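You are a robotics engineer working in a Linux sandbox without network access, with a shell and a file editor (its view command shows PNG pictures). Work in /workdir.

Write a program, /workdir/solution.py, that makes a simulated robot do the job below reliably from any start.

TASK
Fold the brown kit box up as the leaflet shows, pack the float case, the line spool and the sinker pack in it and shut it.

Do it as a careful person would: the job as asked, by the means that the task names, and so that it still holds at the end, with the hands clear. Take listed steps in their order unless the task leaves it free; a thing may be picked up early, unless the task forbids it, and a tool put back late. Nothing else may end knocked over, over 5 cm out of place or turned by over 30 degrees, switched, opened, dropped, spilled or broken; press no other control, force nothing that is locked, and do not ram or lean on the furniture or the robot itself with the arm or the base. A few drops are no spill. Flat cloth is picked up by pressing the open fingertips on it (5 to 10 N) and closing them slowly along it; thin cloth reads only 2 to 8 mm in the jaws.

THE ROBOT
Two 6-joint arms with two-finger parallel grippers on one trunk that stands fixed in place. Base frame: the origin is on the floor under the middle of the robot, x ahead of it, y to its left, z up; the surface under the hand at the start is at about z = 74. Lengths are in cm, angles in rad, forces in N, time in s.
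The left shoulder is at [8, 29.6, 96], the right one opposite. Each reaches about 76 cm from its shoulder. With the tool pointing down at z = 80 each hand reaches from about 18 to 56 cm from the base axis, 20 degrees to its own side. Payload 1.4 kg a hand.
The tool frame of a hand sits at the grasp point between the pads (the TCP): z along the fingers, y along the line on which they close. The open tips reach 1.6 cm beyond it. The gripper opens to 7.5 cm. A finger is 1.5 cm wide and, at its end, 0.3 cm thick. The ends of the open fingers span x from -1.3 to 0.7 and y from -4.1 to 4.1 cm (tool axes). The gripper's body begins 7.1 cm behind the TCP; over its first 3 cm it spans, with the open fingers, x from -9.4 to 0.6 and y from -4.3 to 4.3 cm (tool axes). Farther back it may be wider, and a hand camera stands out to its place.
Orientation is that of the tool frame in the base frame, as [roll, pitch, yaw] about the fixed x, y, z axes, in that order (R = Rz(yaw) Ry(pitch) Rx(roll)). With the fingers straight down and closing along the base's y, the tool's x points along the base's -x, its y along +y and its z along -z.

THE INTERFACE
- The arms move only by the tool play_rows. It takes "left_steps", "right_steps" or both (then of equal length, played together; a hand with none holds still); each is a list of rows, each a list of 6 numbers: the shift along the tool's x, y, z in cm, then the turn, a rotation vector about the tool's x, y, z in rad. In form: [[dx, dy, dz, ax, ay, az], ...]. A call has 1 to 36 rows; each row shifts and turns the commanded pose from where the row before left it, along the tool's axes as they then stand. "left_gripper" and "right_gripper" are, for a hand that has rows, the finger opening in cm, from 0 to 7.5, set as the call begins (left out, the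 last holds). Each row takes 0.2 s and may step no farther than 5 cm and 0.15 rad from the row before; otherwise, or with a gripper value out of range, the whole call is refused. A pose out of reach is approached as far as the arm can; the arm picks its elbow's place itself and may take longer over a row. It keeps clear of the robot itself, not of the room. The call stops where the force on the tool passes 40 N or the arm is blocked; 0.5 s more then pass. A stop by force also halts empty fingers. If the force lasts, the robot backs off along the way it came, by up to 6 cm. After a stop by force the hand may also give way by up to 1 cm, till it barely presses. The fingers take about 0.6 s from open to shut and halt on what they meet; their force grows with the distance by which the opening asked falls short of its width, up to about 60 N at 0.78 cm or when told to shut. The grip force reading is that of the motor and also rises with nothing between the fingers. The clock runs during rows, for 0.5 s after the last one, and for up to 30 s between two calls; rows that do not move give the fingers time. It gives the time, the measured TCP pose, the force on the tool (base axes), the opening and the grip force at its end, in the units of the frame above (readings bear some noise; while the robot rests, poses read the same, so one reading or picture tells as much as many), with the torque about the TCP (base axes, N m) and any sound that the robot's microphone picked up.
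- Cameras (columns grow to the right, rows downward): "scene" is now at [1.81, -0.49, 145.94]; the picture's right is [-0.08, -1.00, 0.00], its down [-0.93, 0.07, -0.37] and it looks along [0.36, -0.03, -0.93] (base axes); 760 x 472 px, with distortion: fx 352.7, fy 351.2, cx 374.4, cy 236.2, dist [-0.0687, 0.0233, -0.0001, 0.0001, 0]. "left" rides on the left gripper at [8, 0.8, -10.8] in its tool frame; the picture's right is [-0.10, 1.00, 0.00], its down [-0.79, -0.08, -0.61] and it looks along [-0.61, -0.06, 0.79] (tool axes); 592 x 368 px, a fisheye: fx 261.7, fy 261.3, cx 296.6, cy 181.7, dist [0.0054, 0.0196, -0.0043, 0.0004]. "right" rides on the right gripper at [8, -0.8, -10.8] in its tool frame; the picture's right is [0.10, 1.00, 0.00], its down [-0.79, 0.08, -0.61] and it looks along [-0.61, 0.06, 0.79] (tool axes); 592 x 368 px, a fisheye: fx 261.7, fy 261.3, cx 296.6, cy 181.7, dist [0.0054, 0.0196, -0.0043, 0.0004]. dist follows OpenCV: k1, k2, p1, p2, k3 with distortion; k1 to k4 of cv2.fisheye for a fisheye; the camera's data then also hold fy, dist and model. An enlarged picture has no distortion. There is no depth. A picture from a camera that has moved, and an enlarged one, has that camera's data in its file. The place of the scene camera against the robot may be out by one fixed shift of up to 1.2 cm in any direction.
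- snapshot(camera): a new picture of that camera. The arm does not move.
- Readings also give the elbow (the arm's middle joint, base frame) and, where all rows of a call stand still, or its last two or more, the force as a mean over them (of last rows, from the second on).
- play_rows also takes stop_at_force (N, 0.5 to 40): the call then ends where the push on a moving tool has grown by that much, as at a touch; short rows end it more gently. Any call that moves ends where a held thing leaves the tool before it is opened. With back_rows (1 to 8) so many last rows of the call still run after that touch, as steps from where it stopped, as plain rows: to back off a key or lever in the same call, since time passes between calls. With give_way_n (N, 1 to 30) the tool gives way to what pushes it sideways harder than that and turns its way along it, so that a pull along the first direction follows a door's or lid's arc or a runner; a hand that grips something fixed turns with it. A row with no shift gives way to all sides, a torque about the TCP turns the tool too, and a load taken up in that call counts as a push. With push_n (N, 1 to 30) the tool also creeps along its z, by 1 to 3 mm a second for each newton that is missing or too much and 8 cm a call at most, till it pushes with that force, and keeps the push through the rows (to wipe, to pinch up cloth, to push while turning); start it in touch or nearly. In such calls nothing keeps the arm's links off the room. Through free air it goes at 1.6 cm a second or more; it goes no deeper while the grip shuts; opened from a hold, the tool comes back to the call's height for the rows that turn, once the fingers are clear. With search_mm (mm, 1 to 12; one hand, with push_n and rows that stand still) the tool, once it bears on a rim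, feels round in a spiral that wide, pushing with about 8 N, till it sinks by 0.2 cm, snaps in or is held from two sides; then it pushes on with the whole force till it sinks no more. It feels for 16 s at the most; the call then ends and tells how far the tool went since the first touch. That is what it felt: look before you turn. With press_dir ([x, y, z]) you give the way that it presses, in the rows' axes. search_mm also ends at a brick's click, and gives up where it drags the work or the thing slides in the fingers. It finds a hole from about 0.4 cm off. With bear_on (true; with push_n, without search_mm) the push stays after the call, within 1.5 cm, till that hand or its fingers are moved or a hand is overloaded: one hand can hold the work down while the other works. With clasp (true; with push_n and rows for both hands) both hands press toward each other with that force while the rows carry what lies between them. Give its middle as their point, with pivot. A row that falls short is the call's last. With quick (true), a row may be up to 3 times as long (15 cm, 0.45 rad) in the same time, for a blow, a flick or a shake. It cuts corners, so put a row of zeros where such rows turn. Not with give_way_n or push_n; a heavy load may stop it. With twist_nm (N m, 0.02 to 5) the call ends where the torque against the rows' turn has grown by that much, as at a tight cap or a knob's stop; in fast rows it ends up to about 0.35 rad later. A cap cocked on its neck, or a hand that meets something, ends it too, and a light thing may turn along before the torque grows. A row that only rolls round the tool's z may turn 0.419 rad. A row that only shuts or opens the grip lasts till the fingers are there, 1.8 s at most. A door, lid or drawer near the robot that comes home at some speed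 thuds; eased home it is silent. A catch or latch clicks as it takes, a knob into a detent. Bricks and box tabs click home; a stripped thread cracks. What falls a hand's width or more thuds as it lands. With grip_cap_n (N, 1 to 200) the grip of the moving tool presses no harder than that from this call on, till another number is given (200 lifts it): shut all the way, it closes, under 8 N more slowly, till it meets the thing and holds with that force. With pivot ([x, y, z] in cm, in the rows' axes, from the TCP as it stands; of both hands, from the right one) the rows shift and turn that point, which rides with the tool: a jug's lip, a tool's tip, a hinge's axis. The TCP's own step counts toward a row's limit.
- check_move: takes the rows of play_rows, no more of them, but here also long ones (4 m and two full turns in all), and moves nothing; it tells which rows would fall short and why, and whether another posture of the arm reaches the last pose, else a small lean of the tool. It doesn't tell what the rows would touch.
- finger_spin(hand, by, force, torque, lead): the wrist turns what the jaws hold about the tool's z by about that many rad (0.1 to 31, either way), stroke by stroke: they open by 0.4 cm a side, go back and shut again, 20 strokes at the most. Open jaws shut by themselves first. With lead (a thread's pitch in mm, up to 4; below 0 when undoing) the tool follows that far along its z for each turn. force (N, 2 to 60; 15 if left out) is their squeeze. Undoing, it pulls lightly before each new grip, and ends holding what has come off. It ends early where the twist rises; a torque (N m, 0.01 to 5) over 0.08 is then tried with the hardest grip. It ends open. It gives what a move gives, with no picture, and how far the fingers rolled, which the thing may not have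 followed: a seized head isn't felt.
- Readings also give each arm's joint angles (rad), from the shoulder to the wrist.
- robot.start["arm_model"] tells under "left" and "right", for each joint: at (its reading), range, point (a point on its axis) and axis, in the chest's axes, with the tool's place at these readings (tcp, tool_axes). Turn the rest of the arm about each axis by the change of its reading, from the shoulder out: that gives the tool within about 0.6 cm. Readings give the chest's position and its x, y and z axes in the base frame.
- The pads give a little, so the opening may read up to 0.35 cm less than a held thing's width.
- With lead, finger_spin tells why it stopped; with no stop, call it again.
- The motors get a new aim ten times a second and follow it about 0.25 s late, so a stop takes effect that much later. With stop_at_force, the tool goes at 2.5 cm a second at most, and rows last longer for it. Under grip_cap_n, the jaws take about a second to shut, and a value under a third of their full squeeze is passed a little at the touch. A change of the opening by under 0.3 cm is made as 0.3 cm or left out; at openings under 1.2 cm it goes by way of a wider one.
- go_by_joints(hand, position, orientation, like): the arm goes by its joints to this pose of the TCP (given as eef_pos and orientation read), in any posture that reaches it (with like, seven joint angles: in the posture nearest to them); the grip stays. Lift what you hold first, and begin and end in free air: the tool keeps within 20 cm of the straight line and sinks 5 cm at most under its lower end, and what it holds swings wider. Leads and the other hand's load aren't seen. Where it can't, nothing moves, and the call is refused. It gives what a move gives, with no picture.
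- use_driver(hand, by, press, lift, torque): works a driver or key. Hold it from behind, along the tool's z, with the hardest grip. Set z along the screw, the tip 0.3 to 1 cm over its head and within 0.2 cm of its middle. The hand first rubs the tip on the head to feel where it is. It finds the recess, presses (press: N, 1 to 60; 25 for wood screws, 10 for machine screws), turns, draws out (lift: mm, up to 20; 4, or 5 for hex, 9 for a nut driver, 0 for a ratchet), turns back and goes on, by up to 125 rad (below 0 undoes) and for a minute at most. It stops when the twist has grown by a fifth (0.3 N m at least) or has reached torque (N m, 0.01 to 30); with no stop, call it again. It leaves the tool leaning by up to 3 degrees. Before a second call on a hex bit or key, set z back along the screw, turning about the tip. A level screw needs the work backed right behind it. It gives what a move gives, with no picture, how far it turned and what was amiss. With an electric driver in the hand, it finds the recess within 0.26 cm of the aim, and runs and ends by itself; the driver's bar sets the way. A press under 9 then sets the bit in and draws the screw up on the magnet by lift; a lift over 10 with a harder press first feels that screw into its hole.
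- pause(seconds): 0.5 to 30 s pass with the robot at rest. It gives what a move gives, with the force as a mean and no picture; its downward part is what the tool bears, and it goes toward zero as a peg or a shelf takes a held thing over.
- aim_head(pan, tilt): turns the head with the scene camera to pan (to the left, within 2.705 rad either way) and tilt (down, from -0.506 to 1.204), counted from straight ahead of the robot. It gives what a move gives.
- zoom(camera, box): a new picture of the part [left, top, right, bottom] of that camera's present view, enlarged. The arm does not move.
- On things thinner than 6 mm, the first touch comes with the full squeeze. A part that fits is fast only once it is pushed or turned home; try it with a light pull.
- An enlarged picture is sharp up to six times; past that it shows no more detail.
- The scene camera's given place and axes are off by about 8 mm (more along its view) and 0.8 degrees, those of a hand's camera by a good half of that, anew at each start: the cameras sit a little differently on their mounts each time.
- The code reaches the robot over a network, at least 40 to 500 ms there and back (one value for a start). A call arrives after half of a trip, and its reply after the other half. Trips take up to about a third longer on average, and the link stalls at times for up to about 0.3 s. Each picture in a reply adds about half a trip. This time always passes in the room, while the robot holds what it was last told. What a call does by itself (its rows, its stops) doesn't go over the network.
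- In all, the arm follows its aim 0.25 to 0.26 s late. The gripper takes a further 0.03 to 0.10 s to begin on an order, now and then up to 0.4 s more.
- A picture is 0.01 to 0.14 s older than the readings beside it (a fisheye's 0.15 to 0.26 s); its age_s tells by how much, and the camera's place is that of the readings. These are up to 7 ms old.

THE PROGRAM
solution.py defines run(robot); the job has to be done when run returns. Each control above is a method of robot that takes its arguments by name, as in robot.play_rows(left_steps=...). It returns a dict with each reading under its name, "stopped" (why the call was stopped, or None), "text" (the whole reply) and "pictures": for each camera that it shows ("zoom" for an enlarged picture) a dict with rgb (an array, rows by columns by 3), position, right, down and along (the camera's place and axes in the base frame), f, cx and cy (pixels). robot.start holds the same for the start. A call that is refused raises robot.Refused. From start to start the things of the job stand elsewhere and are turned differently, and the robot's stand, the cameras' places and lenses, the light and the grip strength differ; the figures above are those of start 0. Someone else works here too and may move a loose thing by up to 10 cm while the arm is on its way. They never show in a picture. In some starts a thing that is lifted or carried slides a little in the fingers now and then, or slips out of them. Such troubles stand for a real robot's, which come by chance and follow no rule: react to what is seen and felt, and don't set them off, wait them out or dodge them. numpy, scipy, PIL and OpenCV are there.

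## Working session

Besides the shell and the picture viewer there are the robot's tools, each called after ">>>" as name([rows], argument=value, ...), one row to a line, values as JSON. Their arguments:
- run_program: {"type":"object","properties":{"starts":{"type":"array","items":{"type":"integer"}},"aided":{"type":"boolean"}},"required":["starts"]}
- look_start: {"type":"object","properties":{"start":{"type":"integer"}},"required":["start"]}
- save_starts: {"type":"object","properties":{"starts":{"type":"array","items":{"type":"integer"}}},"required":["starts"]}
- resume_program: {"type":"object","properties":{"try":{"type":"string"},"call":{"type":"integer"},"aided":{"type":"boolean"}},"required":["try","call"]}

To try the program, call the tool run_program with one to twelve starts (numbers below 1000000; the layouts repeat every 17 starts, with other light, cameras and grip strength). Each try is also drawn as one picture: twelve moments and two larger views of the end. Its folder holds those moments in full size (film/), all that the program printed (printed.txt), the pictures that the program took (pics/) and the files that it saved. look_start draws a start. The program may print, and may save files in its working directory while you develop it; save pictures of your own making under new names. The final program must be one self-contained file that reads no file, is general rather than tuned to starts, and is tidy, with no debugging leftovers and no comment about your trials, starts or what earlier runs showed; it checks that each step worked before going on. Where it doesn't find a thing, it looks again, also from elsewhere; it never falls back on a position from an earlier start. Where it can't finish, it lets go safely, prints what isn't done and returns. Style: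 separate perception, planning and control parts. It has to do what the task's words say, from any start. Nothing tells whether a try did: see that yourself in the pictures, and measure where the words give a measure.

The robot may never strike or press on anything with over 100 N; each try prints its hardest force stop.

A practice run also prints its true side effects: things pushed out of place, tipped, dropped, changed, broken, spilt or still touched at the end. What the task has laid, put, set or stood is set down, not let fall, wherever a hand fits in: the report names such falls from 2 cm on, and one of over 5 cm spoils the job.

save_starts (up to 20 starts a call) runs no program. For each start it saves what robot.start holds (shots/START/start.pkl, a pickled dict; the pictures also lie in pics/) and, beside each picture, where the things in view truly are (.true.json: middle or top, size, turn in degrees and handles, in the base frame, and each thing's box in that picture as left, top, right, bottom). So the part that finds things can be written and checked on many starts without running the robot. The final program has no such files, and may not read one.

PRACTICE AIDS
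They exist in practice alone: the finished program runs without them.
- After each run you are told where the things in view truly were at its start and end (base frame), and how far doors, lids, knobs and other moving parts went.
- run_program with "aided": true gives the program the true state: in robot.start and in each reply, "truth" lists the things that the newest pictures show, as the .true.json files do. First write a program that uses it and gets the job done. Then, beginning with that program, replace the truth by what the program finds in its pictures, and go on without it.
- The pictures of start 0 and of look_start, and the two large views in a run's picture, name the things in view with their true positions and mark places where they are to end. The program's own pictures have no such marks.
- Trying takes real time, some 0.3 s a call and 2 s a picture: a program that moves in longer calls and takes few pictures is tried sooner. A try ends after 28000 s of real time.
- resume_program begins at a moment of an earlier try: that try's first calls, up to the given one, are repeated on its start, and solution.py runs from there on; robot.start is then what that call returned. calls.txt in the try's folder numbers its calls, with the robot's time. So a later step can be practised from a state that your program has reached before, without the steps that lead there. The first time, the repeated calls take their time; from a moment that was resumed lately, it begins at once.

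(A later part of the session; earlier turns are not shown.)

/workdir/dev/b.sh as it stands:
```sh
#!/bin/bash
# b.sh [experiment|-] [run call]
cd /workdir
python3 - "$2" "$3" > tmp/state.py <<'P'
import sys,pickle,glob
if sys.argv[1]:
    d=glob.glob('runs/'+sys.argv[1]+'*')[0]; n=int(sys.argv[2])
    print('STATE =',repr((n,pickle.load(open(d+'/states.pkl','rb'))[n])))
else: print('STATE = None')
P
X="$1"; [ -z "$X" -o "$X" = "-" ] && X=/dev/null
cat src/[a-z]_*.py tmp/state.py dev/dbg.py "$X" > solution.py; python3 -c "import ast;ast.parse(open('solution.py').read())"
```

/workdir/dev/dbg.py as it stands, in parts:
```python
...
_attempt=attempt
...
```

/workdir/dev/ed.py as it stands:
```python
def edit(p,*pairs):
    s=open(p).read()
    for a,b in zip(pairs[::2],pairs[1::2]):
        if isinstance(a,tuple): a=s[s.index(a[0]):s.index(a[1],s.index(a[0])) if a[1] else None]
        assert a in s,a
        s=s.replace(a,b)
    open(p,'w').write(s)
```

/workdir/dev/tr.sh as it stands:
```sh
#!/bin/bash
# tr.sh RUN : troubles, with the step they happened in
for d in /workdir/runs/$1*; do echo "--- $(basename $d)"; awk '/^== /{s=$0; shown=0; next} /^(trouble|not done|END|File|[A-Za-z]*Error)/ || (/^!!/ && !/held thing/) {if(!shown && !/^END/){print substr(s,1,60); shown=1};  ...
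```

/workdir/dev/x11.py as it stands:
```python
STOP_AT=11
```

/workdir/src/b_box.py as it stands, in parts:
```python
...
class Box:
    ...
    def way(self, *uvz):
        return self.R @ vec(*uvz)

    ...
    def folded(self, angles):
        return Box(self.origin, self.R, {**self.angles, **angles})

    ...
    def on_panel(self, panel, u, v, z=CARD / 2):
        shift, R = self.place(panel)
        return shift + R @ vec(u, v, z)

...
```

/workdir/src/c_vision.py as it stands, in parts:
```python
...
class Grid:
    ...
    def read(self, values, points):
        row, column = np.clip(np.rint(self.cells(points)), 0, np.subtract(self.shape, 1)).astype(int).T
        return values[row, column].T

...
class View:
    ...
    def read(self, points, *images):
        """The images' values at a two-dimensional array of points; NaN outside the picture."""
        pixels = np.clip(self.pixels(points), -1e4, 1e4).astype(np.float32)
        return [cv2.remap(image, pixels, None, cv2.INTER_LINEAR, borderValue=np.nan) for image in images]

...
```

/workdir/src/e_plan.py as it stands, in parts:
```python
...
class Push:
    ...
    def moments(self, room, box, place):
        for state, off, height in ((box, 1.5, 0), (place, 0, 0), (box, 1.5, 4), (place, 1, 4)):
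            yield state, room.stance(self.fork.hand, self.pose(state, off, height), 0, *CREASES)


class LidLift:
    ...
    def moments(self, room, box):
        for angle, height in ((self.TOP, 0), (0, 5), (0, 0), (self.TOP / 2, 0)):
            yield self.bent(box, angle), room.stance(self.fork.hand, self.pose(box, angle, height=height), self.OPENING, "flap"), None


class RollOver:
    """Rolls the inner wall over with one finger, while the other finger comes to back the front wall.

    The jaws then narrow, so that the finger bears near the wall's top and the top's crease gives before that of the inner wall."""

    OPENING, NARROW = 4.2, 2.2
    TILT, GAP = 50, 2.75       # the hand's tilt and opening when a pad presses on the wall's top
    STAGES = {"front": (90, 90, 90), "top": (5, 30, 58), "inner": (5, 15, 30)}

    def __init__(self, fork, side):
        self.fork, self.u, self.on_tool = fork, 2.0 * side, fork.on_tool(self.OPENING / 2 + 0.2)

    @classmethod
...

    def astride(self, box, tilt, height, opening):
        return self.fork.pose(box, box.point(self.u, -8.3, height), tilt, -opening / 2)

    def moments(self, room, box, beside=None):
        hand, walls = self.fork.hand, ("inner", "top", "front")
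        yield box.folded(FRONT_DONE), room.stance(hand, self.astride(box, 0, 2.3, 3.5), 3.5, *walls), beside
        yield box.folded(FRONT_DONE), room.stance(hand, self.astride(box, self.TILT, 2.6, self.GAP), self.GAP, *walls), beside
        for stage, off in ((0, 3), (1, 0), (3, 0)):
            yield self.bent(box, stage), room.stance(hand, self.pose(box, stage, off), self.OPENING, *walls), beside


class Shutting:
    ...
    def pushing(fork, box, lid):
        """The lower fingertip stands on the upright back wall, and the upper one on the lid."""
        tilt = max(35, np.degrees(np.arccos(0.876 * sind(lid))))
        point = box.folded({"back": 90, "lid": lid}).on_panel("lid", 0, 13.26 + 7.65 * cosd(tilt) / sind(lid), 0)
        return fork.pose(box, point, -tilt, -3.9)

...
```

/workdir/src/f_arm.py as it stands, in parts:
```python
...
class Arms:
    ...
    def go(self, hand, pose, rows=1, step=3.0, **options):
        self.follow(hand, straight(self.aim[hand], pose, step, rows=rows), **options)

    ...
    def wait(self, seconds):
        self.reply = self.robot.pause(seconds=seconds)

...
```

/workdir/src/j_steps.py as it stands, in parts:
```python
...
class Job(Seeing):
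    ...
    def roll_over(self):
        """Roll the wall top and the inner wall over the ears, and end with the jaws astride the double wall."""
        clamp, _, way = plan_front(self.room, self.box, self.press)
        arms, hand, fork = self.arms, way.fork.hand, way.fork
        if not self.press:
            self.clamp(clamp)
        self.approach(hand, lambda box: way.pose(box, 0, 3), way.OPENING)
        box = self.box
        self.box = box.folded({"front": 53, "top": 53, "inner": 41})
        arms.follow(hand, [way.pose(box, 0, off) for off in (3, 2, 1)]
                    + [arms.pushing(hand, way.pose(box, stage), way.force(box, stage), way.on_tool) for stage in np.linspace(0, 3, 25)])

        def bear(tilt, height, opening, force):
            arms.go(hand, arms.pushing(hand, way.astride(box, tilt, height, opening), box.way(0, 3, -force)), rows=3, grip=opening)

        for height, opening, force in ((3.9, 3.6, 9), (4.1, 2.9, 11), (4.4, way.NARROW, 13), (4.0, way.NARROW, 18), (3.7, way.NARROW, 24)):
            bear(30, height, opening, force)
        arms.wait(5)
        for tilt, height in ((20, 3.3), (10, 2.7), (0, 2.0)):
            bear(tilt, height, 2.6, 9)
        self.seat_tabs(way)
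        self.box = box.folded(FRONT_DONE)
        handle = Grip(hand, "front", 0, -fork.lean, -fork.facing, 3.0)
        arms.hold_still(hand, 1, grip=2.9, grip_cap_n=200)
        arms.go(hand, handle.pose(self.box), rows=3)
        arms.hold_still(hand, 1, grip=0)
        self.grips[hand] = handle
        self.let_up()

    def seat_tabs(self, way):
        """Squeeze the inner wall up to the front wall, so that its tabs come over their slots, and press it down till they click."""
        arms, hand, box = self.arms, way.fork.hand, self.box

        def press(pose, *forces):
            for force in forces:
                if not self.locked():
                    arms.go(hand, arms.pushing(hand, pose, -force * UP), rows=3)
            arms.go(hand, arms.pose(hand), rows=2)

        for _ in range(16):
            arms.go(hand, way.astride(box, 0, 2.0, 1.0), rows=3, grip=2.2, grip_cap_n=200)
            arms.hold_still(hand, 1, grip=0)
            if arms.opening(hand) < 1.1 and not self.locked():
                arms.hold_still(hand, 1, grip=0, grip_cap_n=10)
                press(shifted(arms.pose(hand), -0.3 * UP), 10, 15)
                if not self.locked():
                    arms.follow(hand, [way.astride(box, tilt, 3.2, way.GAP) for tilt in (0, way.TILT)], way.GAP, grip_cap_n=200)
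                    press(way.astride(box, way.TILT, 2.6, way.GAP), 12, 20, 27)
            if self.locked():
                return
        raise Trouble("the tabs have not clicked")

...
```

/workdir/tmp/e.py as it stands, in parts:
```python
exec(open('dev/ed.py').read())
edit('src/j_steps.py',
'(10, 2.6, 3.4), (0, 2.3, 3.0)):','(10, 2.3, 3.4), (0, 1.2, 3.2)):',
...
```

```bash
cd /workdir && sed -n '/^class Push/,/^class RollOver/p;/^def rate_lid_lift/,/^def plan_side_wall/p;/^def places/,/^def lid_hand/p;/^def plan_clearing/,/^def plan_last_place/p' src/e_plan.py; cat dev/off.py
```

```text
class Push:
    """Shut fingertips on the table that push the flat blank by a cut edge."""

    MIDDLE, RADIUS = vec(0, 6.3, 0), 16        # of the blank's friction on the table
    EDGES = ([(s * u, v, -90 * s) for s in (1, -1) for u, v in ((13.6, -10), (13.77, -2), (13.77, 6), (12.55, 23))]
             + [(u, v, facing) for u in (-5, 0, 5) for v, facing in ((33, 0), (-19.1, 180))])       # u, v, and where it faces, from v

    def __init__(self, edge, fork, tilt):
        self.edge, self.fork, self.tilt, self.on_tool = edge, fork, tilt, fork.on_tool(-0.3)

    @classmethod
    def options(cls, edge):
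        return [(abs(lean) / 100 + tilt / 100, cls(edge, Fork(hand, lean, facing), tilt))
                for hand in HANDS for lean in (-30, -15, 0, 15, 30) for facing in (1, -1) for tilt in (5, 25)]

    @classmethod
    def effect(cls, box, edge, length):
        """Where the blank comes to lie when an edge is pushed by this much."""
        inward = turn(UP, edge[2]) @ vec(0, -1, 0)
        spin = cross(vec(*edge[:2], 0) - cls.MIDDLE, inward)[2] / cls.RADIUS
        travel = length / (1 + spin ** 2)
        half = rot(UP * spin * travel / cls.RADIUS / 2)
        return box.moved(half @ box.way(*inward) * travel, half @ half, box.point(*cls.MIDDLE))

    def pose(self, box, off=0.0, height=0.0):
        facing = box.moved(R=turn(UP, self.edge[2]))
        return self.fork.pose(facing, box.point(*self.edge[:2], height) + facing.way(0, off, 0), self.tilt, -0.3)

    def moments(self, room, box, place):
        for state, off, height in ((box, 1.5, 0), (place, 0, 0), (box, 1.5, 4), (place, 1, 4)):
            yield state, room.stance(self.fork.hand, self.pose(state, off, height), 0, *CREASES)


class LidLift:
    """Raises the lid of the flat blank by friction, with the outer finger's pad against the flap's cut edge."""

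    OPENING, TOP, LET_GO = 3.0, 44, 18

    def __init__(self, fork):
        self.fork, self.on_tool = fork, fork.on_tool(self.OPENING / 2)

    @staticmethod
    def bent(box, angle):
        return box.folded({"back": 5 * sind(3 * angle), "lid": angle, "flap": 0.1 * angle})

    def pose(self, box, angle, beyond=0.0, height=0.0):
        point = self.bent(box, angle).on_panel("flap", 0, 33.0 + beyond, 0)
        return self.fork.pose(box, point + height * UP, 0.8 * angle - 7, self.OPENING / 2)

    def moments(self, room, box):
        for angle, height in ((self.TOP, 0), (0, 5), (0, 0), (self.TOP / 2, 0)):
            yield self.bent(box, angle), room.stance(self.fork.hand, self.pose(box, angle, height=height), self.OPENING, "flap"), None


class RollOver:
def places(room, box, near, shifts=(-9, -6, -3, 0, 3, 6, 9, 12, -12), turns=(0, -15, 15)):
    """(cost, box) pairs of free places on the table round the place `near`."""
    for dx, dy, turned in itertools.product(shifts, shifts, turns):
        place = Box.on_table(near.origin[0] + dx, near.origin[1] + dy, near.yaw + turned, box.angles)
        crowding = room.crowding(place)
        if crowding < 0.8 or dx == dy == turned == 0:
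            yield crowding + np.hypot(dx, dy) / 30 + abs(turned) / 100 + room.dice.uniform(0, room.whim), place


def middle(room, box):
    """The place at which both hands reach the box best."""
    return Box.on_table(max(39, room.table.edge + 8), np.clip(box.origin[1], -3, 3), 180 * round(box.yaw / 180))


def lid_hand(box):
def rate_lid_lift(room, box):
    """The cost, how one hand pins the blank's base down, and how the other lifts its lid."""
    hand = lid_hand(box)
    crowding = max(room.crowding(LidLift.bent(box, angle)) for angle in (20, 32, LidLift.TOP))
    cost, fork = cheapest(Fork.options(hand, box), lambda fork: room.worst(LidLift(fork).moments(room, box)))
    cost += cheapest(handle_options(hand), lambda option: rate_taking(room, box.folded({"lid": 17}), *option))[0]
    if cost >= IMPOSSIBLE or crowding > 0.85:
        return IMPOSSIBLE, None, None
    effort, press = rate_press(room, box, other(hand), [(0, 0)], [next(LidLift(fork).moments(room, box))])
    return cost + effort, press, LidLift(fork)


def plan_lid_lift(room, box):
    return feasible(rate_lid_lift(room, box), "lift the lid")


def plan_push(room, box):
    """A push toward a place where the flat blank's lid can be lifted, and where it takes the blank (None: it lies well)."""
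    def distance(place):
        return np.hypot(*(np.linalg.norm(place.point(0, v, 0) - goal.point(0, v, 0)) for v in (0, 30)))

    def rate(option):
        edge, place = option
        if room.crowding(place) > max(0.8, room.crowding(box)) or room.table.margin(Push(edge, Fork("left", 0, 1), 0).pose(box, 1.5)[0]) < 1:
            return IMPOSSIBLE
        cost, found[option] = cheapest(Push.options(edge), lambda push: room.worst(push.moments(room, box, place)))
        return cost if cost >= IMPOSSIBLE else cost / 4

    found = {}
    goals = [(0, box)] + [(1.5 + cost, place) for cost, place in places(room, box, middle(room, box), (-6, -3, 0, 3, 6, 9))]
    goal = cheapest(goals, lambda place: rate_lid_lift(room, place)[0], "lift the lid")[1]
    options = [(edge, Push.effect(box, edge, length)) for edge in Push.EDGES for length in (2, 4, 6, 9, 12)]
    best = cheapest([(distance(option[1]) / 8, option) for option in options if distance(option[1]) < distance(box) - 0.5], rate)[1]
    return best and (found[best], best[1])


def plan_side_wall(room, box, handle, side):
def plan_clearing(room, box):
    """name -> (x, y) of a free spot, for the items that leave the box no room to be folded in."""
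    def gap(item, place):
        return place.distance(item.outline()).min()

    centre = middle(room, box)
    choices = [Box.on_table(centre.origin[0], y, centre.yaw).folded(LOWERED) for y in range(-4, 5, 2)]
    place = min(choices, key=lambda place: (sum(gap(item, place) < 1.5 for item in room.items.values()), abs(place.origin[1] - box.origin[1])))
    spots = {}
    for name, item in room.items.items():
        if gap(item, place) < 1.5:
            moved = [Item(name, *(item.centre[:2] + by), item.yaw) for by in itertools.product(range(-12, 13, 3), range(-24, 25, 3))]
            free = [spot for spot in moved if room.table.margin(spot.outline()).min() > 2.5 and min(gap(spot, place), gap(spot, box)) > 4.5
                    and all(thing is item or thing.distance(spot.outline()).min() > 5 for thing in room.items.values())]
            if free:
                spots[name] = min(free, key=lambda spot: np.linalg.norm(spot.centre - item.centre)).centre[:2]
    return spots


def plan_last_place(room, box, handle):
# offline import of the library
import glob,pickle,sys,json,time
src=''.join(open(f).read() for f in sorted(glob.glob('/workdir/src/[a-z]_*.py')))
exec(compile(src,'src','exec'))
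np.set_printoptions(precision=2, suppress=True, linewidth=200)
def start(n): return pickle.load(open(f'/workdir/shots/{n}/start.pkl','rb'))
class Fake:
    def __init__(s,n): s.start=start(n)
def things(n): return {t['name']:t for f in glob.glob(f'/workdir/shots/{n}/pics/*.true.json') for t in json.load(open(f))['things']}
TOPS=pickle.load(open('/workdir/dev/tops.pkl','rb'))
for n,(m,dx,dy) in {3:(5,0,0),13:(6,-2,0),14:(2,-4,0),15:(7,0,5),16:(7,0,10)}.items(): TOPS.setdefault(n,np.roll(TOPS[m],(2*dx,2*dy),(0,1)))
def setup(n):
    T=things(n); b=T['brown kit box']; A=Arms(Fake(n))
    room=Room(A.kinematics,Table(TOPS[n])); room.items={k:Item(k,*T[k]['centre'][:2],T[k]['yaw']) for k in Item.SIZES}
    return A,room,Box.on_table(*b['centre'][:2],b['yaw'])
def bs(b): return f'({b.origin[0]:.0f},{b.origin[1]:.0f},{b.yaw%360:.0f})'
def unplain(o):
    if isinstance(o,dict): return {k:unplain(v) for k,v in o.items()}
    if isinstance(o,(tuple,list)) and o and isinstance(o[0],str) and o[0] in ('Box','Grip','Item','Press','Pick'):
        if o[0]=='Box': return Box(*o[1:])
        g=object.__new__(globals()[o[0]]); g.__dict__.update(o[1]); return g
    if isinstance(o,(tuple,list)): return type(o)(unplain(v) for v in o)
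    return o
def fmt(v,n=1): return '['+' '.join(f'{x:.{n}f}' for x in v)+']'
def rundir(tag): return glob.glob('/workdir/runs/'+tag)[0]
import zlib
def load_state(tag,n=None,step=None):
    A={k:unplain(pickle.loads(zlib.decompress(v))) for k,v in pickle.load(open(rundir(tag)+'/states.pkl','rb')).items()}
    S=A[n] if n is not None else [s for s in A.values() if s['step']==step][0]
    class R: start=S['start']
    J=Job(R); a=J.arms; a.reply=S['reply']; a.recalibrate({h:Calibration(a.models[h],S['cal'][h]) for h in HANDS})
    a.aim,a.sent,J.box=S['aim'],S['sent'],S['box']; J.grips.update(S['grips']); J.press,J.packed=S['press'],S['packed']
    J.room.table=Table(np.unpackbits(S['top'])[:MAP.shape[0]*MAP.shape[1]].reshape(MAP.shape)>0); J.room.items=S['items']; J.S=S
    return J
def why(room,box,st,beside=None):
    centres,radii=st.balls; near=centres[:-8]; r=radii[:-8]; f=box.distance(near[:18],st.touching)-r[:18]
    o={'room':st.room,'plate':st.from_plate().min(),'table':(near[18:,2]-TABLE_Z-r[18:]).min(),'boxF':f.min(),'boxH':(box.distance(near[18:])-r[18:]).min(),
       'leaf':(room.table.clearance(near)-r).min(),'items':min([(i.distance(near)-r).min() for i in room.items.values()]+[99])}
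    if beside is not None:
        c,q=beside.balls; o['arm']=(np.linalg.norm(centres[:,None]-c,axis=2)-radii[:,None]-q).min()
    return ' '.join(f'{k}={v:.2f}' for k,v in o.items() if v<(0.25 if k=='room' else 5 if k=='arm' else 2))
from PIL import Image
def picture(path):
    p=json.load(open(path[:-4]+'.json')); p=p.get('camera',p) if isinstance(p.get('camera'),dict) else p; p['rgb']=np.array(Image.open(path).convert('RGB')); return p
def calibrated(J,path):
    p=picture(path); v=View(p); h=path[:-4].split('_')[-1]
    if h in ('scene','zoom'): return v.moved(*J.S['scene'])
    p0=json.load(open(path.rsplit('/',1)[0]+f'/000_{h}.json')); s=J.S['start']; t0=vec(*s[h+'_eef_pos']); R0=Rotation.from_euler('xyz',s[h+'_orientation']).as_matrix()
    A0=np.array([p0[a] for a in ('right','down','along')]).T; R=Rotation.from_matrix(v.axes@np.linalg.inv(A0)@R0).as_matrix(); t=v.eye-R@R0.T@(vec(*p0['position'])-t0)
    return v.moved(*J.arms.calibration[h].view((t,R),J.arms.models[h].solve((t,R))[0]))
```

```bash
cd /workdir && awk '/^== 10/{p=1} p' runs/070_start3/log.txt | grep -v '^!!' | cut -c1-100 | head -32; echo ....; awk '/^== 10/{p=1} /^== 11/{p=0} p' runs/070_start3/log.txt | cut -c1-100 | tail -16 | head -10
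```

```text
== 10 lock the inner wall #196 362s (39.2,0.7,179) F=49 T=1 I=1 L=14 fl=21 s+=92 w+=1 fe+=89 be+=92 
  #197 365s l7[2.0 -18.0 3.5] F[0 1 -0] w4.3/0 fe+=88
 look #199 mis0 err [0.2 0.1 0.0][-0 -0 0] fl+5 fe+-4 | prior [0.1 -0.0 0.0][0 0 0] fe+-4
  #200 371s l28[2.1 -6.4 4.9] F[-0 1 -6] w4.3/2 F=90 T=64 I=13 fe+=90 s-=84 fe-=98
  #201 372s l3[2.1 -6.6 4.7] F[2 1 -8] w3.7/4 T=67 I=17 s-=85
  #202 373s l3[2.1 -7.1 4.4] F[1 2 -9] w3.0/6 T=68 I=23 fe-=96 B[39.3 0.6]179
  #203 375s l3[2.1 -7.3 4.8] F[0 0 -4] w2.2/3 F=89 T=66 I=28 s-=86 fe-=93 B[39.5 0.6]179
  #204 377s r4[9.1 3.0 2.5] F[0 -1 -21] w0.2/56 
  #205 377s l1[2.1 -7.4 4.2] F[0 4 -13] w2.2/2 F=90 T=68 I=40 fe-=94
  #206 379s l3[2.1 -7.4 3.5] F[2 1 -13] w2.2/4 T=71 I=62 fe-=93
  #207 380s l3[2.2 -7.7 1.8] F[1 -2 -13] w2.3/8 F=88 T=77 I=81 s-=88 fe-=89
  #209 386s l3[2.6 -7.2 2.2] F[0 -2 -1] w2.6/1 T=74 I=75
  #210 388s l3[2.6 -7.0 1.4] F[1 1 -3] w2.6/2 T=76 I=79
  #211 389s l3[2.6 -7.0 0.3] F[-0 1 -2] w2.6/2 I=84
  #212 391s l3[2.5 -7.7 0.9] F[2 -1 0] w2.0/2 T=74 I=92 B[39.5 0.6]178
  #213 392s l1[2.6 -8.0 0.9] F[2 0 -0] w0.8/55 F=90 T=69 I=111
  #214 393s l1[2.6 -8.1 0.9] F[0 -0 -1] w0.9/14 
  #215 394s l3[2.6 -8.0 0.7] F[-0 1 -14] w0.9/14 
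  #216 396s l3[2.6 -8.0 0.4] F[0 0 -14] w0.9/12 
  #217 397s l2[2.6 -7.9 0.7] F[-0 1 -1] w0.9/11 
  #218 399s l8[2.8 -7.7 3.5] F[-0 1 -0] w2.8/4 F=85 T=54 I=82
  #219 400s l3[2.7 -7.9 3.0] F[-2 -2 -12] w2.9/7 T=59 I=78
  #220 401s l3[2.7 -7.9 2.8] F[-1 -1 -20] w2.9/10 T=64 I=74
  #221 403s l3[2.9 -8.0 2.5] F[-0 -1 -27] w2.9/15 T=68 I=72 s-=89
  #222 404s l4[2.8 -7.5 3.1] F[-2 2 -6] w2.9/15 I=71
  #223 406s l7[2.7 -7.4 2.9] F[-0 0 1] w2.1/2 F=88 T=62 I=92 B[39.7 0.8]178/1
  #224 407s r4[9.2 3.0 2.5] F[1 1 -19] w0.2/56 T=61 B[39.6 0.7]179
  #225 409s l4[2.6 -7.5 2.3] F[-2 2 -2] w2.1/2 T=65 I=95
  #226 410s l1[2.6 -7.8 2.2] F[-0 1 -4] w0.8/48 F=90 T=71 I=109
  #227 411s l1[2.6 -7.8 2.2] F[1 0 -2] w0.9/14 
  #228 412s l3[2.6 -7.9 2.1] F[-2 2 -13] w0.9/14 
  #229 414s l3[2.6 -7.9 1.9] F[1 2 -13] w0.9/11 
....
  #341 577s r5[9.3 3.0 2.5] F[1 1 -18] w0.2/56 T=64 I=85 B[40.3 0.8]179
  #342 578s l4[3.1 -7.4 2.1] F[-1 0 -2] w2.2/1 T=67 I=91
  #343 579s l1[3.0 -7.8 2.1] F[-0 1 -2] w0.8/56 F=90 T=70 I=110 B[40.3 0.7]179
  #344 580s l1[3.0 -7.8 2.1] F[-0 1 -3] w0.9/14 
  #345 581s l3[3.0 -7.9 2.0] F[1 1 -12] w0.9/12 T=72 I=108
  #346 582s l3[3.0 -7.9 1.6] F[-2 3 -16] w0.9/14 T=74 I=106 s-=88
  #347 583s l2[3.1 -7.8 1.9] F[0 0 -1] w0.9/12 
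  #348 586s l8[3.5 -7.4 3.7] F[-2 -1 -1] w2.7/0 
  #349 587s l3[3.5 -7.6 3.0] F[-1 -1 -11] w2.8/6 T=82 I=98 heard: click, click
  #350 588s l2[3.5 -7.3 3.3] F[-0 2 -2] w2.8/5 
```

```bash
cd /workdir && python3 - <<'P'
exec(open('dev/ed.py').read())
edit('src/e_plan.py',
'''    The jaws then narrow, so that the finger bears near the wall's top and the top's crease gives before that of the inner wall."""
''','''    The jaws then narrow and the front wall leans back off the ears, so that the finger bears near the wall's top and overfolds it."""
''',
('    def astride(self','    def moments(self, room, box, beside=None):'),
'''    def astride(self, box, tilt, height, opening, front=90):
        """The outer fingertip stands on the front wall."""
        return self.fork.pose(box, box.folded({"front": front}).on_panel("front", self.u, -8.0 - height, 0), tilt, -opening / 2)

''')
edit('src/j_steps.py',
('        def bear(tilt, height, opening, force):','        self.seat_tabs(way)'),
'''        def bear(front, tilt, height, opening, inward, down):
            pose = way.astride(box, tilt, height, opening, front)
            arms.go(hand, arms.pushing(hand, pose, box.way(0, inward, -down)), rows=3, grip=opening)

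        for height, opening in ((4.0, 3.6), (4.35, 2.9), (4.7, way.NARROW)):
            bear(90, 30, height, opening, 3, 8)
        for front, inward, down in ((83, 0, 11), (76, -1, 14), (69, -1, 17), (62, -1, 20)):
            bear(front, 30, 4.5, way.NARROW, inward, down)
        arms.wait(5)
        for front, tilt, height in ((76, 30, 4.5), (90, 30, 4.3), (90, 20, 3.5), (90, 10, 2.9), (90, 0, 2.3)):
            bear(front, tilt, height, 2.6, 4, 8)
''')
P
dev/b.sh dev/x11.py 070_start3 196
```

```text
(no output)
```

>>> resume_program(try="070_start3", call=196, aided=true)

```text
start 3: the program ran to its end; ended at 1317 s after 695 calls; force stops 0; side effects: none; picture: runs/071_start3/film.png
truly, at the start (base frame, cm): brown kit box middle [42.4, -0.3, 74.1], turned 169.0 degrees; float case middle [44.1, 27.2, 74.9], turned 6.0 degrees; brown kit box inside top [42.4, -0.4, 74.3], turned 169.0 degrees; line spool middle [57.7, 24.4, 74.8], turned -103.0 degrees; sinker pack middle [47.7, -41.4, 74.9], turned -96.0 degrees; brown kit box right back ear middle [29.3, -8.5, 74.1], turned to 0.0 degrees (shut 90.0, open 0.0); brown kit box back wall middle [40.3, -10.8, 74.1], turned to -0.0 degrees (shut 90.0, open 0.0); brown kit box right lid wing middle [28.2, -19.1, 74.1], turned to 0.0 degrees (shut 90.0, open 0.0); brown kit box right side middle [31.4, 2.0, 74.1], turned to 0.0 degrees (shut 90.0, open 0.0); brown kit box lid middle [38.2, -20.8, 74.1], turned to 0.0 degrees (shut 90.0, open 0.0); brown kit box left back ear middle [51.3, -13.0, 74.1], turned to 0.0 degrees (shut 90.0, open 0.0); brown kit box left lid wing middle [48.1, -23.1, 74.1], turned to 0.0 degrees (shut 90.0, open 0.0); brown kit box lid flap middle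 [36.3, -30.3, 74.1], turned to 0.0 degrees (shut 90.0, open 0.0); brown kit box left side middle [53.4, -2.5, 74.1], turned to 0.0 degrees (shut 90.0, open 0.0); brown kit box right front ear middle [33.6, 12.5, 74.1], turned to -0.0 degrees (shut 90.0, open 0.0); brown kit box front wall middle [44.5, 10.2, 74.1], turned to -0.0 degrees (shut 90.0, open 0.0)
truly, at the end (base frame, cm): brown kit box middle [39.5, -0.5, 74.2], turned 175.0 degrees; float case middle [44.1, 27.2, 74.9], turned 6.0 degrees; brown kit box inside top [39.4, -0.7, 74.3], turned 175.0 degrees; line spool middle [57.7, 24.4, 74.8], turned -103.0 degrees; sinker pack middle [47.7, -41.4, 74.9], turned -96.0 degrees; brown kit box lid flap middle [36.9, -30.3, 78.8], turned to 20.6 degrees (shut 90.0, open 0.0); brown kit box right lid wing middle [27.6, -20.6, 76.0], turned to 1.0 degrees (shut 90.0, open 0.0); brown kit box lid middle [37.7, -21.2, 75.9], turned to 13.8 degrees (shut 90.0, open 0.0); brown kit box left lid wing middle [47.8, -22.4, 76.0], turned to -0.0 degrees (shut 90.0, open 0.0); brown kit box wall top middle [40.4, 10.6, 78.5], turned to 55.7 degrees (shut 90.0, open 0.0); brown kit box right back ear middle [32.7, -7.7, 77.1], turned to 91.5 degrees (shut 90.0, open 0.0); brown kit box inner wall middle [40.2, 8.4, 80.1], turned to 40.5 degrees (shut 90.0, open 0.0); brown kit box right front ear middle [34.1, 8.0, 77.1], turned to 84.6 degrees (shut 90.0, open 0.0); brown kit box back wall middle [38.6, -11.2, 74.2], turned to -0.7 degrees (shut 90.0, open 0.0); brown kit box front wall middle [40.3, 9.2, 76.2], turned to 51.7 degrees (shut 90.0, open 0.0)
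truly, parts that move: brown kit box right back ear turns from 90 (shut) to 0 (open) degrees: 0 at the start, -6.7 to 155.4 on the way, 91.5 at the end; brown kit box back wall turns from 90 (shut) to 0 (open) degrees: -0 at the start, -2.5 to 4.2 on the way, -0.7 at the end; brown kit box right lid wing turns from 90 (shut) to 0 (open) degrees: 0 at the start, 0 to 9.6 on the way, 1 at the end; brown kit box right side turns from 90 (shut) to 0 (open) degrees: 0 at the start, 0 to 139.2 on the way, 82.5 at the end; brown kit box lid turns from 90 (shut) to 0 (open) degrees: 0 at the start, 0 to 49 on the way, 13.8 at the end; brown kit box left back ear turns from 90 (shut) to 0 (open) degrees: 0 at the start, -11.7 to 155.5 on the way, 91.6 at the end; brown kit box left lid wing turns from 90 (shut) to 0 (open) degrees: 0 at the start, 0 to 0 on the way, -0 at the end; brown kit box lid flap turns from 90 (shut) to 0 (open) degrees: 0 at the start, 0 to 41 on the way, 20.6 at the end
```

```bash
cd /workdir && grep -v '^!!' runs/071_start3/log.txt | cut -c1-100 | head -36
```

```text
== 10 lock the inner wall #197 0s (39.2,0.7,179) F=49 T=1 I=1 L=14 fl=21 s+=92 w+=1 fe+=89 be+=92 s-
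  #198 365s l7[2.0 -17.9 3.4] F[-0 0 -0] w4.3/0 
 look #200 mis0 err [0.2 0.1 0.0][0 -0 0] fl+5 fe+-4 | prior [0.1 -0.0 0.0][0 0 0] fe+-4
  #201 371s l28[2.0 -6.4 4.9] F[0 2 -6] w4.3/3 F=90 T=64 I=13 fe+=90 s-=84 fe-=98
  #202 372s l3[2.1 -6.6 4.8] F[0 1 -6] w3.7/4 T=66 I=15
  #203 374s l3[2.1 -6.9 4.7] F[1 1 -4] w3.0/6 T=68 I=19 s-=85 fe-=97 B[39.3 0.6]179
  #204 375s l3[2.1 -7.2 4.8] F[1 1 -4] w2.3/6 T=69 fe-=96
  #205 376s l3[2.0 -8.1 4.5] F[1 -1 -8] w2.2/2 F=84 T=79 s-=87 fe-=89
  #206 377s l3[2.0 -8.2 4.4] F[1 -4 -11] w2.3/4 
  #207 378s l3[1.9 -8.3 4.3] F[0 -4 -13] w2.3/5 
  #208 379s l3[1.9 -8.3 4.2] F[-0 -4 -18] w2.3/6 T=81
  #210 386s l3[2.0 -7.4 4.7] F[-1 1 -4] w2.6/1 F=89 T=73 I=14 fe-=93
  #211 387s l3[2.1 -7.2 4.6] F[0 3 -4] w2.6/0 I=18
  #212 388s l3[2.1 -7.0 4.5] F[-2 6 -10] w2.6/0 T=75 I=24
  #213 390s l3[2.1 -6.9 4.2] F[-1 6 -13] w2.6/2 I=37
  #214 391s l3[2.1 -6.9 2.7] F[-1 4 -9] w2.5/4 F=90 T=98 I=46 s-=90 fe-=92
  #215 392s l3[2.0 -7.2 2.8] F[0 0 0] w2.1/5 I=52 fe-=91 B[39.4 1.0]179/1
  #216 394s r4[9.2 3.0 2.5] F[-1 0 -21] w0.2/56 I=50 fe-=90 B[39.5 0.7]179
  #217 395s l2[2.0 -7.3 2.9] F[1 -1 -4] w2.1/3 
  #218 396s l1[2.0 -7.5 2.9] F[1 2 -6] w1.6/53 T=95 I=64
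  #219 399s l3[2.0 -7.4 3.0] F[-1 -0 1] w2.1/5 F=89 I=56
  #220 400s l1[2.0 -7.5 3.0] F[1 2 1] w1.6/56 T=93 I=67
  #221 401s l3[2.1 -7.3 3.0] F[-0 0 1] w2.2/4 T=91 I=56 s-=89
  #222 402s l1[2.1 -7.5 3.0] F[-1 3 -1] w1.6/56 T=94 I=66 B[39.5 0.6]179
  #223 404s l3[2.0 -7.4 3.1] F[-0 1 -1] w2.2/4 T=92 I=54
  #224 404s l1[2.1 -7.5 3.2] F[1 0 -0] w1.5/56 T=93 I=67
  #225 406s l3[1.9 -7.4 3.3] F[1 1 -2] w2.2/4 T=89 I=57
  #226 407s l1[1.9 -7.6 3.3] F[0 1 -1] w1.5/52 F=90 T=92 I=68
  #227 408s l3[1.9 -7.4 3.3] F[1 1 -2] w2.2/4 F=88 T=88 I=57
  #228 410s l1[1.9 -7.6 3.3] F[1 2 -1] w1.4/52 F=90 T=93 I=68
  #229 411s l3[1.9 -7.4 3.3] F[-0 -0 -1] w1.9/5 F=88 T=90 I=60
  #230 412s l1[2.0 -7.5 3.3] F[1 2 -2] w1.4/56 F=90 T=89 I=72 B[39.6 0.6]179
  #231 414s l3[2.0 -7.4 3.4] F[-1 0 -1] w2.0/5 F=88 T=86 I=61
  #232 415s l1[2.0 -7.5 3.4] F[2 2 -2] w1.4/56 F=90 T=90 I=71 fe-=91
  #233 416s l3[1.9 -7.4 3.4] F[1 1 -2] w2.2/4 F=88 T=86 I=57 fe-=89
  #234 417s l1[1.9 -7.6 3.4] F[2 1 -2] w1.4/56 F=90 T=90 I=70
```

```bash
cd /workdir; dev/tr.sh 071; grep -v '^!!' runs/071_start3/log.txt | cut -c1-100 | sed -n '37,200p' | grep -n -A22 "trouble" | head -48 | cut -d- -f2- | cut -c1-110
```

```text
--- 071_start3
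== 10 lock the inner wall #197 0s (39.2,0.7,179) F=49 T=1 I=
   trouble: the tabs have not clicked
   trouble: the tabs have not clicked
   trouble: the tabs have not clicked
   trouble: the tabs have not clicked
   not done: lock the inner wall; fold the back wall; fold wing+; fold wing-; fold the flap; put the box ready for packing; pack the float case; pack the line spool; pack th
   END 891 1317s cpu 8 F=52 T=56 I=40 B=-1 L=14 fl=21 s+=82 w+=1 fe+=85 be+=92 s-=84 fe-=85 be-=92 B[39.5 -0.5]175
15:trouble: the tabs have not clicked
  #249 435s l1[2.0 -7.6 3.6] F[-0 0 -1] w4.5/0 F=87 T=80 I=48 s-=88
  #250 437s l4[2.5 -7.7 6.1] F[-0 0 0] w4.5/0 F=52 T=56 I=41 fe+=88 s-=84 fe-=85
  #251 438s r3[8.8 2.4 3.2] F[-1 1 -0] w0.2/56  B[39.5 0.5]179
  #252 439s r1[8.9 2.8 2.9] F[-1 -1 0] w4.0/0 B=-1 s+=82 fe+=85
  #253 440s r3[9.3 6.5 5.9] F[1 1 0] w4.0/0 
  #254 443s l13[16.6 -41.1 23.8] F[1 0 -0] w4.5/0 F=48 T=55 B[39.6 0.6]179
  #255 449s r24[14.7 42.9 25.3] F[1 0 0] w4.0/0  B[39.6 0.6]178
 look #258 mis0 err [-0.0 0.1 0.0][0 0 0] s++14 | prior [0.5 -0.0 0.0][0 0 0] F+5 L-8 
  item #259 float  0.71 True [43.9 27.3] 6 true [44.1 27.2 74.9] 6.0
  item #259 line s 0.79 True [57.7 24.6] 0 true [57.7 24.4 74.8] -103.0
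  item #259 sinker 0.78 True [47.7 -41.6] 84 true [47.7 -41.4 74.9] -96.0
  #260 455s r25[8.0 5.4 5.9] F[0 0 -0] w4.0/0  B[39.6 0.6]179
 look #263 mis0 err [0.3 -0.1 0.0][0 -0 -0] fl+4 | prior [-0.0 0.1 0.0][0 0 0] s++14
  #264 458s r6[9.2 2.5 3.0] F[-1 -1 0] w4.0/0 
  #265 459s r4[9.2 2.4 3.0] F[-0 -1 -0] w0.2/56 s+=85 B[39.5 0.5]178
  #266 460s r1[9.2 2.4 3.0] F[0 0 -1] w0.2/56 
  #267 461s r4[9.0 2.8 2.4] F[-1 -3 -20] w0.2/56 B=-0 s+=92 fe+=88 B[39.4 0.3]178
  #268 464s l12[2.2 -12.6 7.2] F[1 -0 0] w4.2/0 
 look #270 mis0 err [0.2 0.1 0.0][-0 -0 -0] fl+5 | prior [0.2 -0.4 0.0][0 0 1] fl+4
  #271 471s l28[1.9 -5.6 6.1] F[-2 3 -14] w4.2/0 F=63 T=70 I=46 s-=90 fe-=100 B[39.4 0.2]178
  #272 472s l3[1.9 -5.7 6.0] F[-1 2 -8] w3.5/0 
  #273 473s l3[1.8 -5.9 5.9] F[-1 1 -7] w2.9/0 F=64
```

```bash
cd /workdir && python3 - <<'P'
exec(open('dev/ed.py').read())
edit('src/j_steps.py',
('        for front, inward, down in ((83, 0, 11)','        self.seat_tabs(way)'),
'''        for down in (12, 15, 18):
            bear(78, 30, 4.5, way.NARROW, -2, down)
            bear(90, 30, 4.4, way.NARROW, 4, down)
        for tilt, height in ((20, 3.5), (10, 2.9)):
            bear(90, tilt, height, 2.6, 4, 12)
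        arms.wait(5)
''',
'''            arms.go(hand, way.astride(box, 0, 2.0, 1.0), rows=3, grip=2.2, grip_cap_n=200)
''','''            arms.go(hand, arms.pushing(hand, way.astride(box, 0, 1.6, 3.3), box.way(0, 2, -5)), rows=4, grip=3.3, grip_cap_n=200)
            arms.go(hand, way.astride(box, 0, 1.6, 1.0), rows=3, grip=2.2)
''','for _ in range(16):','for _ in range(CYCLES):')
P
cat > dev/x15.py <<'E'
STOP_AT=11; CYCLES=3
_attempt.__defaults__=(1,)
E
dev/b.sh dev/x15.py 070_start3 196
```

```text
(no output)
```

>>> resume_program(try="070_start3", call=196, aided=true)

```text
start 3: the program ran to its end; ended at 408 s after 32 calls; force stops 0; side effects: kit box front is still touched; kit box inner is still touched; picture: runs/072_start3/film.png
truly, at the start (base frame, cm): brown kit box middle [42.4, -0.3, 74.1], turned 169.0 degrees; float case middle [44.1, 27.2, 74.9], turned 6.0 degrees; brown kit box inside top [42.4, -0.4, 74.3], turned 169.0 degrees; line spool middle [57.7, 24.4, 74.8], turned -103.0 degrees; sinker pack middle [47.7, -41.4, 74.9], turned -96.0 degrees; brown kit box right back ear middle [29.3, -8.5, 74.1], turned to 0.0 degrees (shut 90.0, open 0.0); brown kit box back wall middle [40.3, -10.8, 74.1], turned to -0.0 degrees (shut 90.0, open 0.0); brown kit box right lid wing middle [28.2, -19.1, 74.1], turned to 0.0 degrees (shut 90.0, open 0.0); brown kit box right side middle [31.4, 2.0, 74.1], turned to 0.0 degrees (shut 90.0, open 0.0); brown kit box lid middle [38.2, -20.8, 74.1], turned to 0.0 degrees (shut 90.0, open 0.0); brown kit box left back ear middle [51.3, -13.0, 74.1], turned to 0.0 degrees (shut 90.0, open 0.0); brown kit box left lid wing middle [48.1, -23.1, 74.1], turned to 0.0 degrees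 (shut 90.0, open 0.0); brown kit box lid flap middle [36.3, -30.3, 74.1], turned to 0.0 degrees (shut 90.0, open 0.0); brown kit box left side middle [53.4, -2.5, 74.1], turned to 0.0 degrees (shut 90.0, open 0.0); brown kit box right front ear middle [33.6, 12.5, 74.1], turned to -0.0 degrees (shut 90.0, open 0.0); brown kit box front wall middle [44.5, 10.2, 74.1], turned to -0.0 degrees (shut 90.0, open 0.0)
truly, at the end (base frame, cm): brown kit box middle [39.5, 0.5, 74.2], turned 179.0 degrees; float case middle [44.1, 27.2, 74.9], turned 6.0 degrees; brown kit box inside top [39.5, 0.4, 74.3], turned 179.0 degrees; line spool middle [57.7, 24.4, 74.8], turned -103.0 degrees; brown kit box wall top middle [39.7, 8.4, 79.3], turned to 80.5 degrees (shut 90.0, open 0.0); brown kit box inner wall middle [39.7, 8.1, 76.9], turned to 99.9 degrees (shut 90.0, open 0.0); brown kit box front wall middle [39.7, 8.7, 76.7], turned to 89.7 degrees (shut 90.0, open 0.0); brown kit box right front ear middle [34.0, 8.5, 76.6], turned to 89.6 degrees (shut 90.0, open 0.0); brown kit box right back ear middle [33.6, -7.1, 76.7], turned to 91.7 degrees (shut 90.0, open 0.0); brown kit box left front ear middle [45.5, 8.2, 76.8], turned to 89.6 degrees (shut 90.0, open 0.0); brown kit box right side middle [30.9, 0.7, 76.8], turned to 91.5 degrees (shut 90.0, open 0.0); brown kit box back wall middle [39.3, -10.2, 74.2], turned to -0.8 degrees (shut 90.0, open 0.0); brown kit box left side middle [48.2, 0.3, 76.7], turned to 88.7 degrees (shut 90.0, open 0.0); brown kit box right lid wing middle [28.9, -20.3, 76.1], turned to 1.3 degrees (shut 90.0, open 0.0); brown kit box left back ear middle [45.2, -7.3, 76.8], turned to 91.9 degrees (shut 90.0, open 0.0); brown kit box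 lid middle [39.0, -20.2, 75.9], turned to 14.0 degrees (shut 90.0, open 0.0)
truly, parts that move: brown kit box right back ear turns from 90 (shut) to 0 (open) degrees: 0 at the start, 0 to 91.8 on the way, 91.7 at the end; brown kit box back wall turns from 90 (shut) to 0 (open) degrees: -0 at the start, -0.8 to 0.1 on the way, -0.8 at the end; brown kit box right lid wing turns from 90 (shut) to 0 (open) degrees: 0 at the start, 0 to 1.3 on the way, 1.3 at the end; brown kit box right side turns from 90 (shut) to 0 (open) degrees: 0 at the start, 0 to 92 on the way, 91.5 at the end; brown kit box lid turns from 90 (shut) to 0 (open) degrees: 0 at the start, 0 to 14 on the way, 14 at the end; brown kit box left back ear turns from 90 (shut) to 0 (open) degrees: 0 at the start, 0 to 91.9 on the way, 91.9 at the end; brown kit box left lid wing turns from 90 (shut) to 0 (open) degrees: 0 at the start, 0 to 0 on the way, 0 at the end; brown kit box lid flap turns from 90 (shut) to 0 (open) degrees: 0 at the start, 0 to 0 on the way, 0 at the end
```

```bash
cd /workdir; grep -v '^!!' runs/072_start3/log.txt | cut -c1-100 | sed -n '7,34p'
```

```text
  #204 375s l3[2.1 -7.3 4.7] F[1 2 -4] w2.2/8 T=70 I=26 s-=86 fe-=95
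  #205 376s l3[2.0 -8.1 4.4] F[1 -5 -10] w2.2/5 F=85 T=79 I=24 s-=87 fe-=89
  #206 377s l3[2.1 -7.6 4.5] F[-1 3 -10] w2.2/4 
  #207 378s l3[2.0 -8.2 4.2] F[-0 -5 -11] w2.2/5 T=81
  #208 379s l3[2.1 -7.7 4.2] F[0 2 -10] w2.2/4 T=85 s-=88
  #209 380s l3[2.0 -8.2 4.0] F[0 -7 -12] w2.2/5 T=87 I=25
  #210 382s l3[2.1 -7.7 4.0] F[0 2 -11] w2.2/3 T=90 s-=90
  #211 383s l3[2.2 -7.2 3.6] F[-1 4 -10] w2.6/3 F=86 I=32
  #212 384s l3[2.2 -7.1 3.0] F[-0 1 -8] w2.6/2 F=88 I=48
  #214 392s l4[2.2 -6.7 1.5] F[-1 2 -5] w3.3/2 T=96 I=50
  #215 393s l3[2.2 -7.3 1.7] F[-0 1 0] w2.2/3 F=89 T=83 I=77 s-=89 B[39.5 0.6]178
  #216 395s r4[9.1 3.0 2.5] F[-1 0 -21] w0.2/56 T=85 I=75 B[39.5 0.6]179
  #217 395s l1[2.1 -7.5 1.7] F[1 -1 -0] w2.2/2 
  #218 397s l1[2.2 -7.9 1.8] F[2 1 0] w0.8/50 T=72 I=108
  #219 398s l1[2.2 -7.9 1.8] F[0 1 -1] w0.9/14 
  #220 399s l3[2.2 -7.9 1.6] F[0 0 -11] w0.9/14 
  #221 401s l3[2.1 -8.1 1.4] F[-0 -0 -14] w0.9/11 T=80 I=100 heard: click, click
  #222 402s l2[2.1 -8.0 1.7] F[2 -2 1] w0.9/12 
  #223 403s l1[2.1 -8.0 1.7] F[-1 1 0] w2.9/0 I=99
  #224 404s l3[0.5 -7.8 2.3] F[-2 0 -0] w2.9/0 
  #225 405s l1[0.5 -8.0 2.3] F[-1 -0 -1] w0.9/56 I=100
  #226 406s r3[8.7 2.5 3.2] F[-0 -1 -1] w0.2/56 
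  #227 407s r1[9.1 2.9 2.9] F[-1 -0 1] w4.0/0  B[39.5 0.5]179
  #228 408s r3[9.2 6.3 6.0] F[0 1 0] w4.0/0 
== 11 fold the back wall #228 408s (39.1,0.6,179) F=90 T=80 I=100 B=-1 L=14 fl=21 s+=92 w+=1 fe+=90 
Traceback (most recent call last):
File "solution.py", line 2607, in run
File "solution.py", line 2463, in run
```

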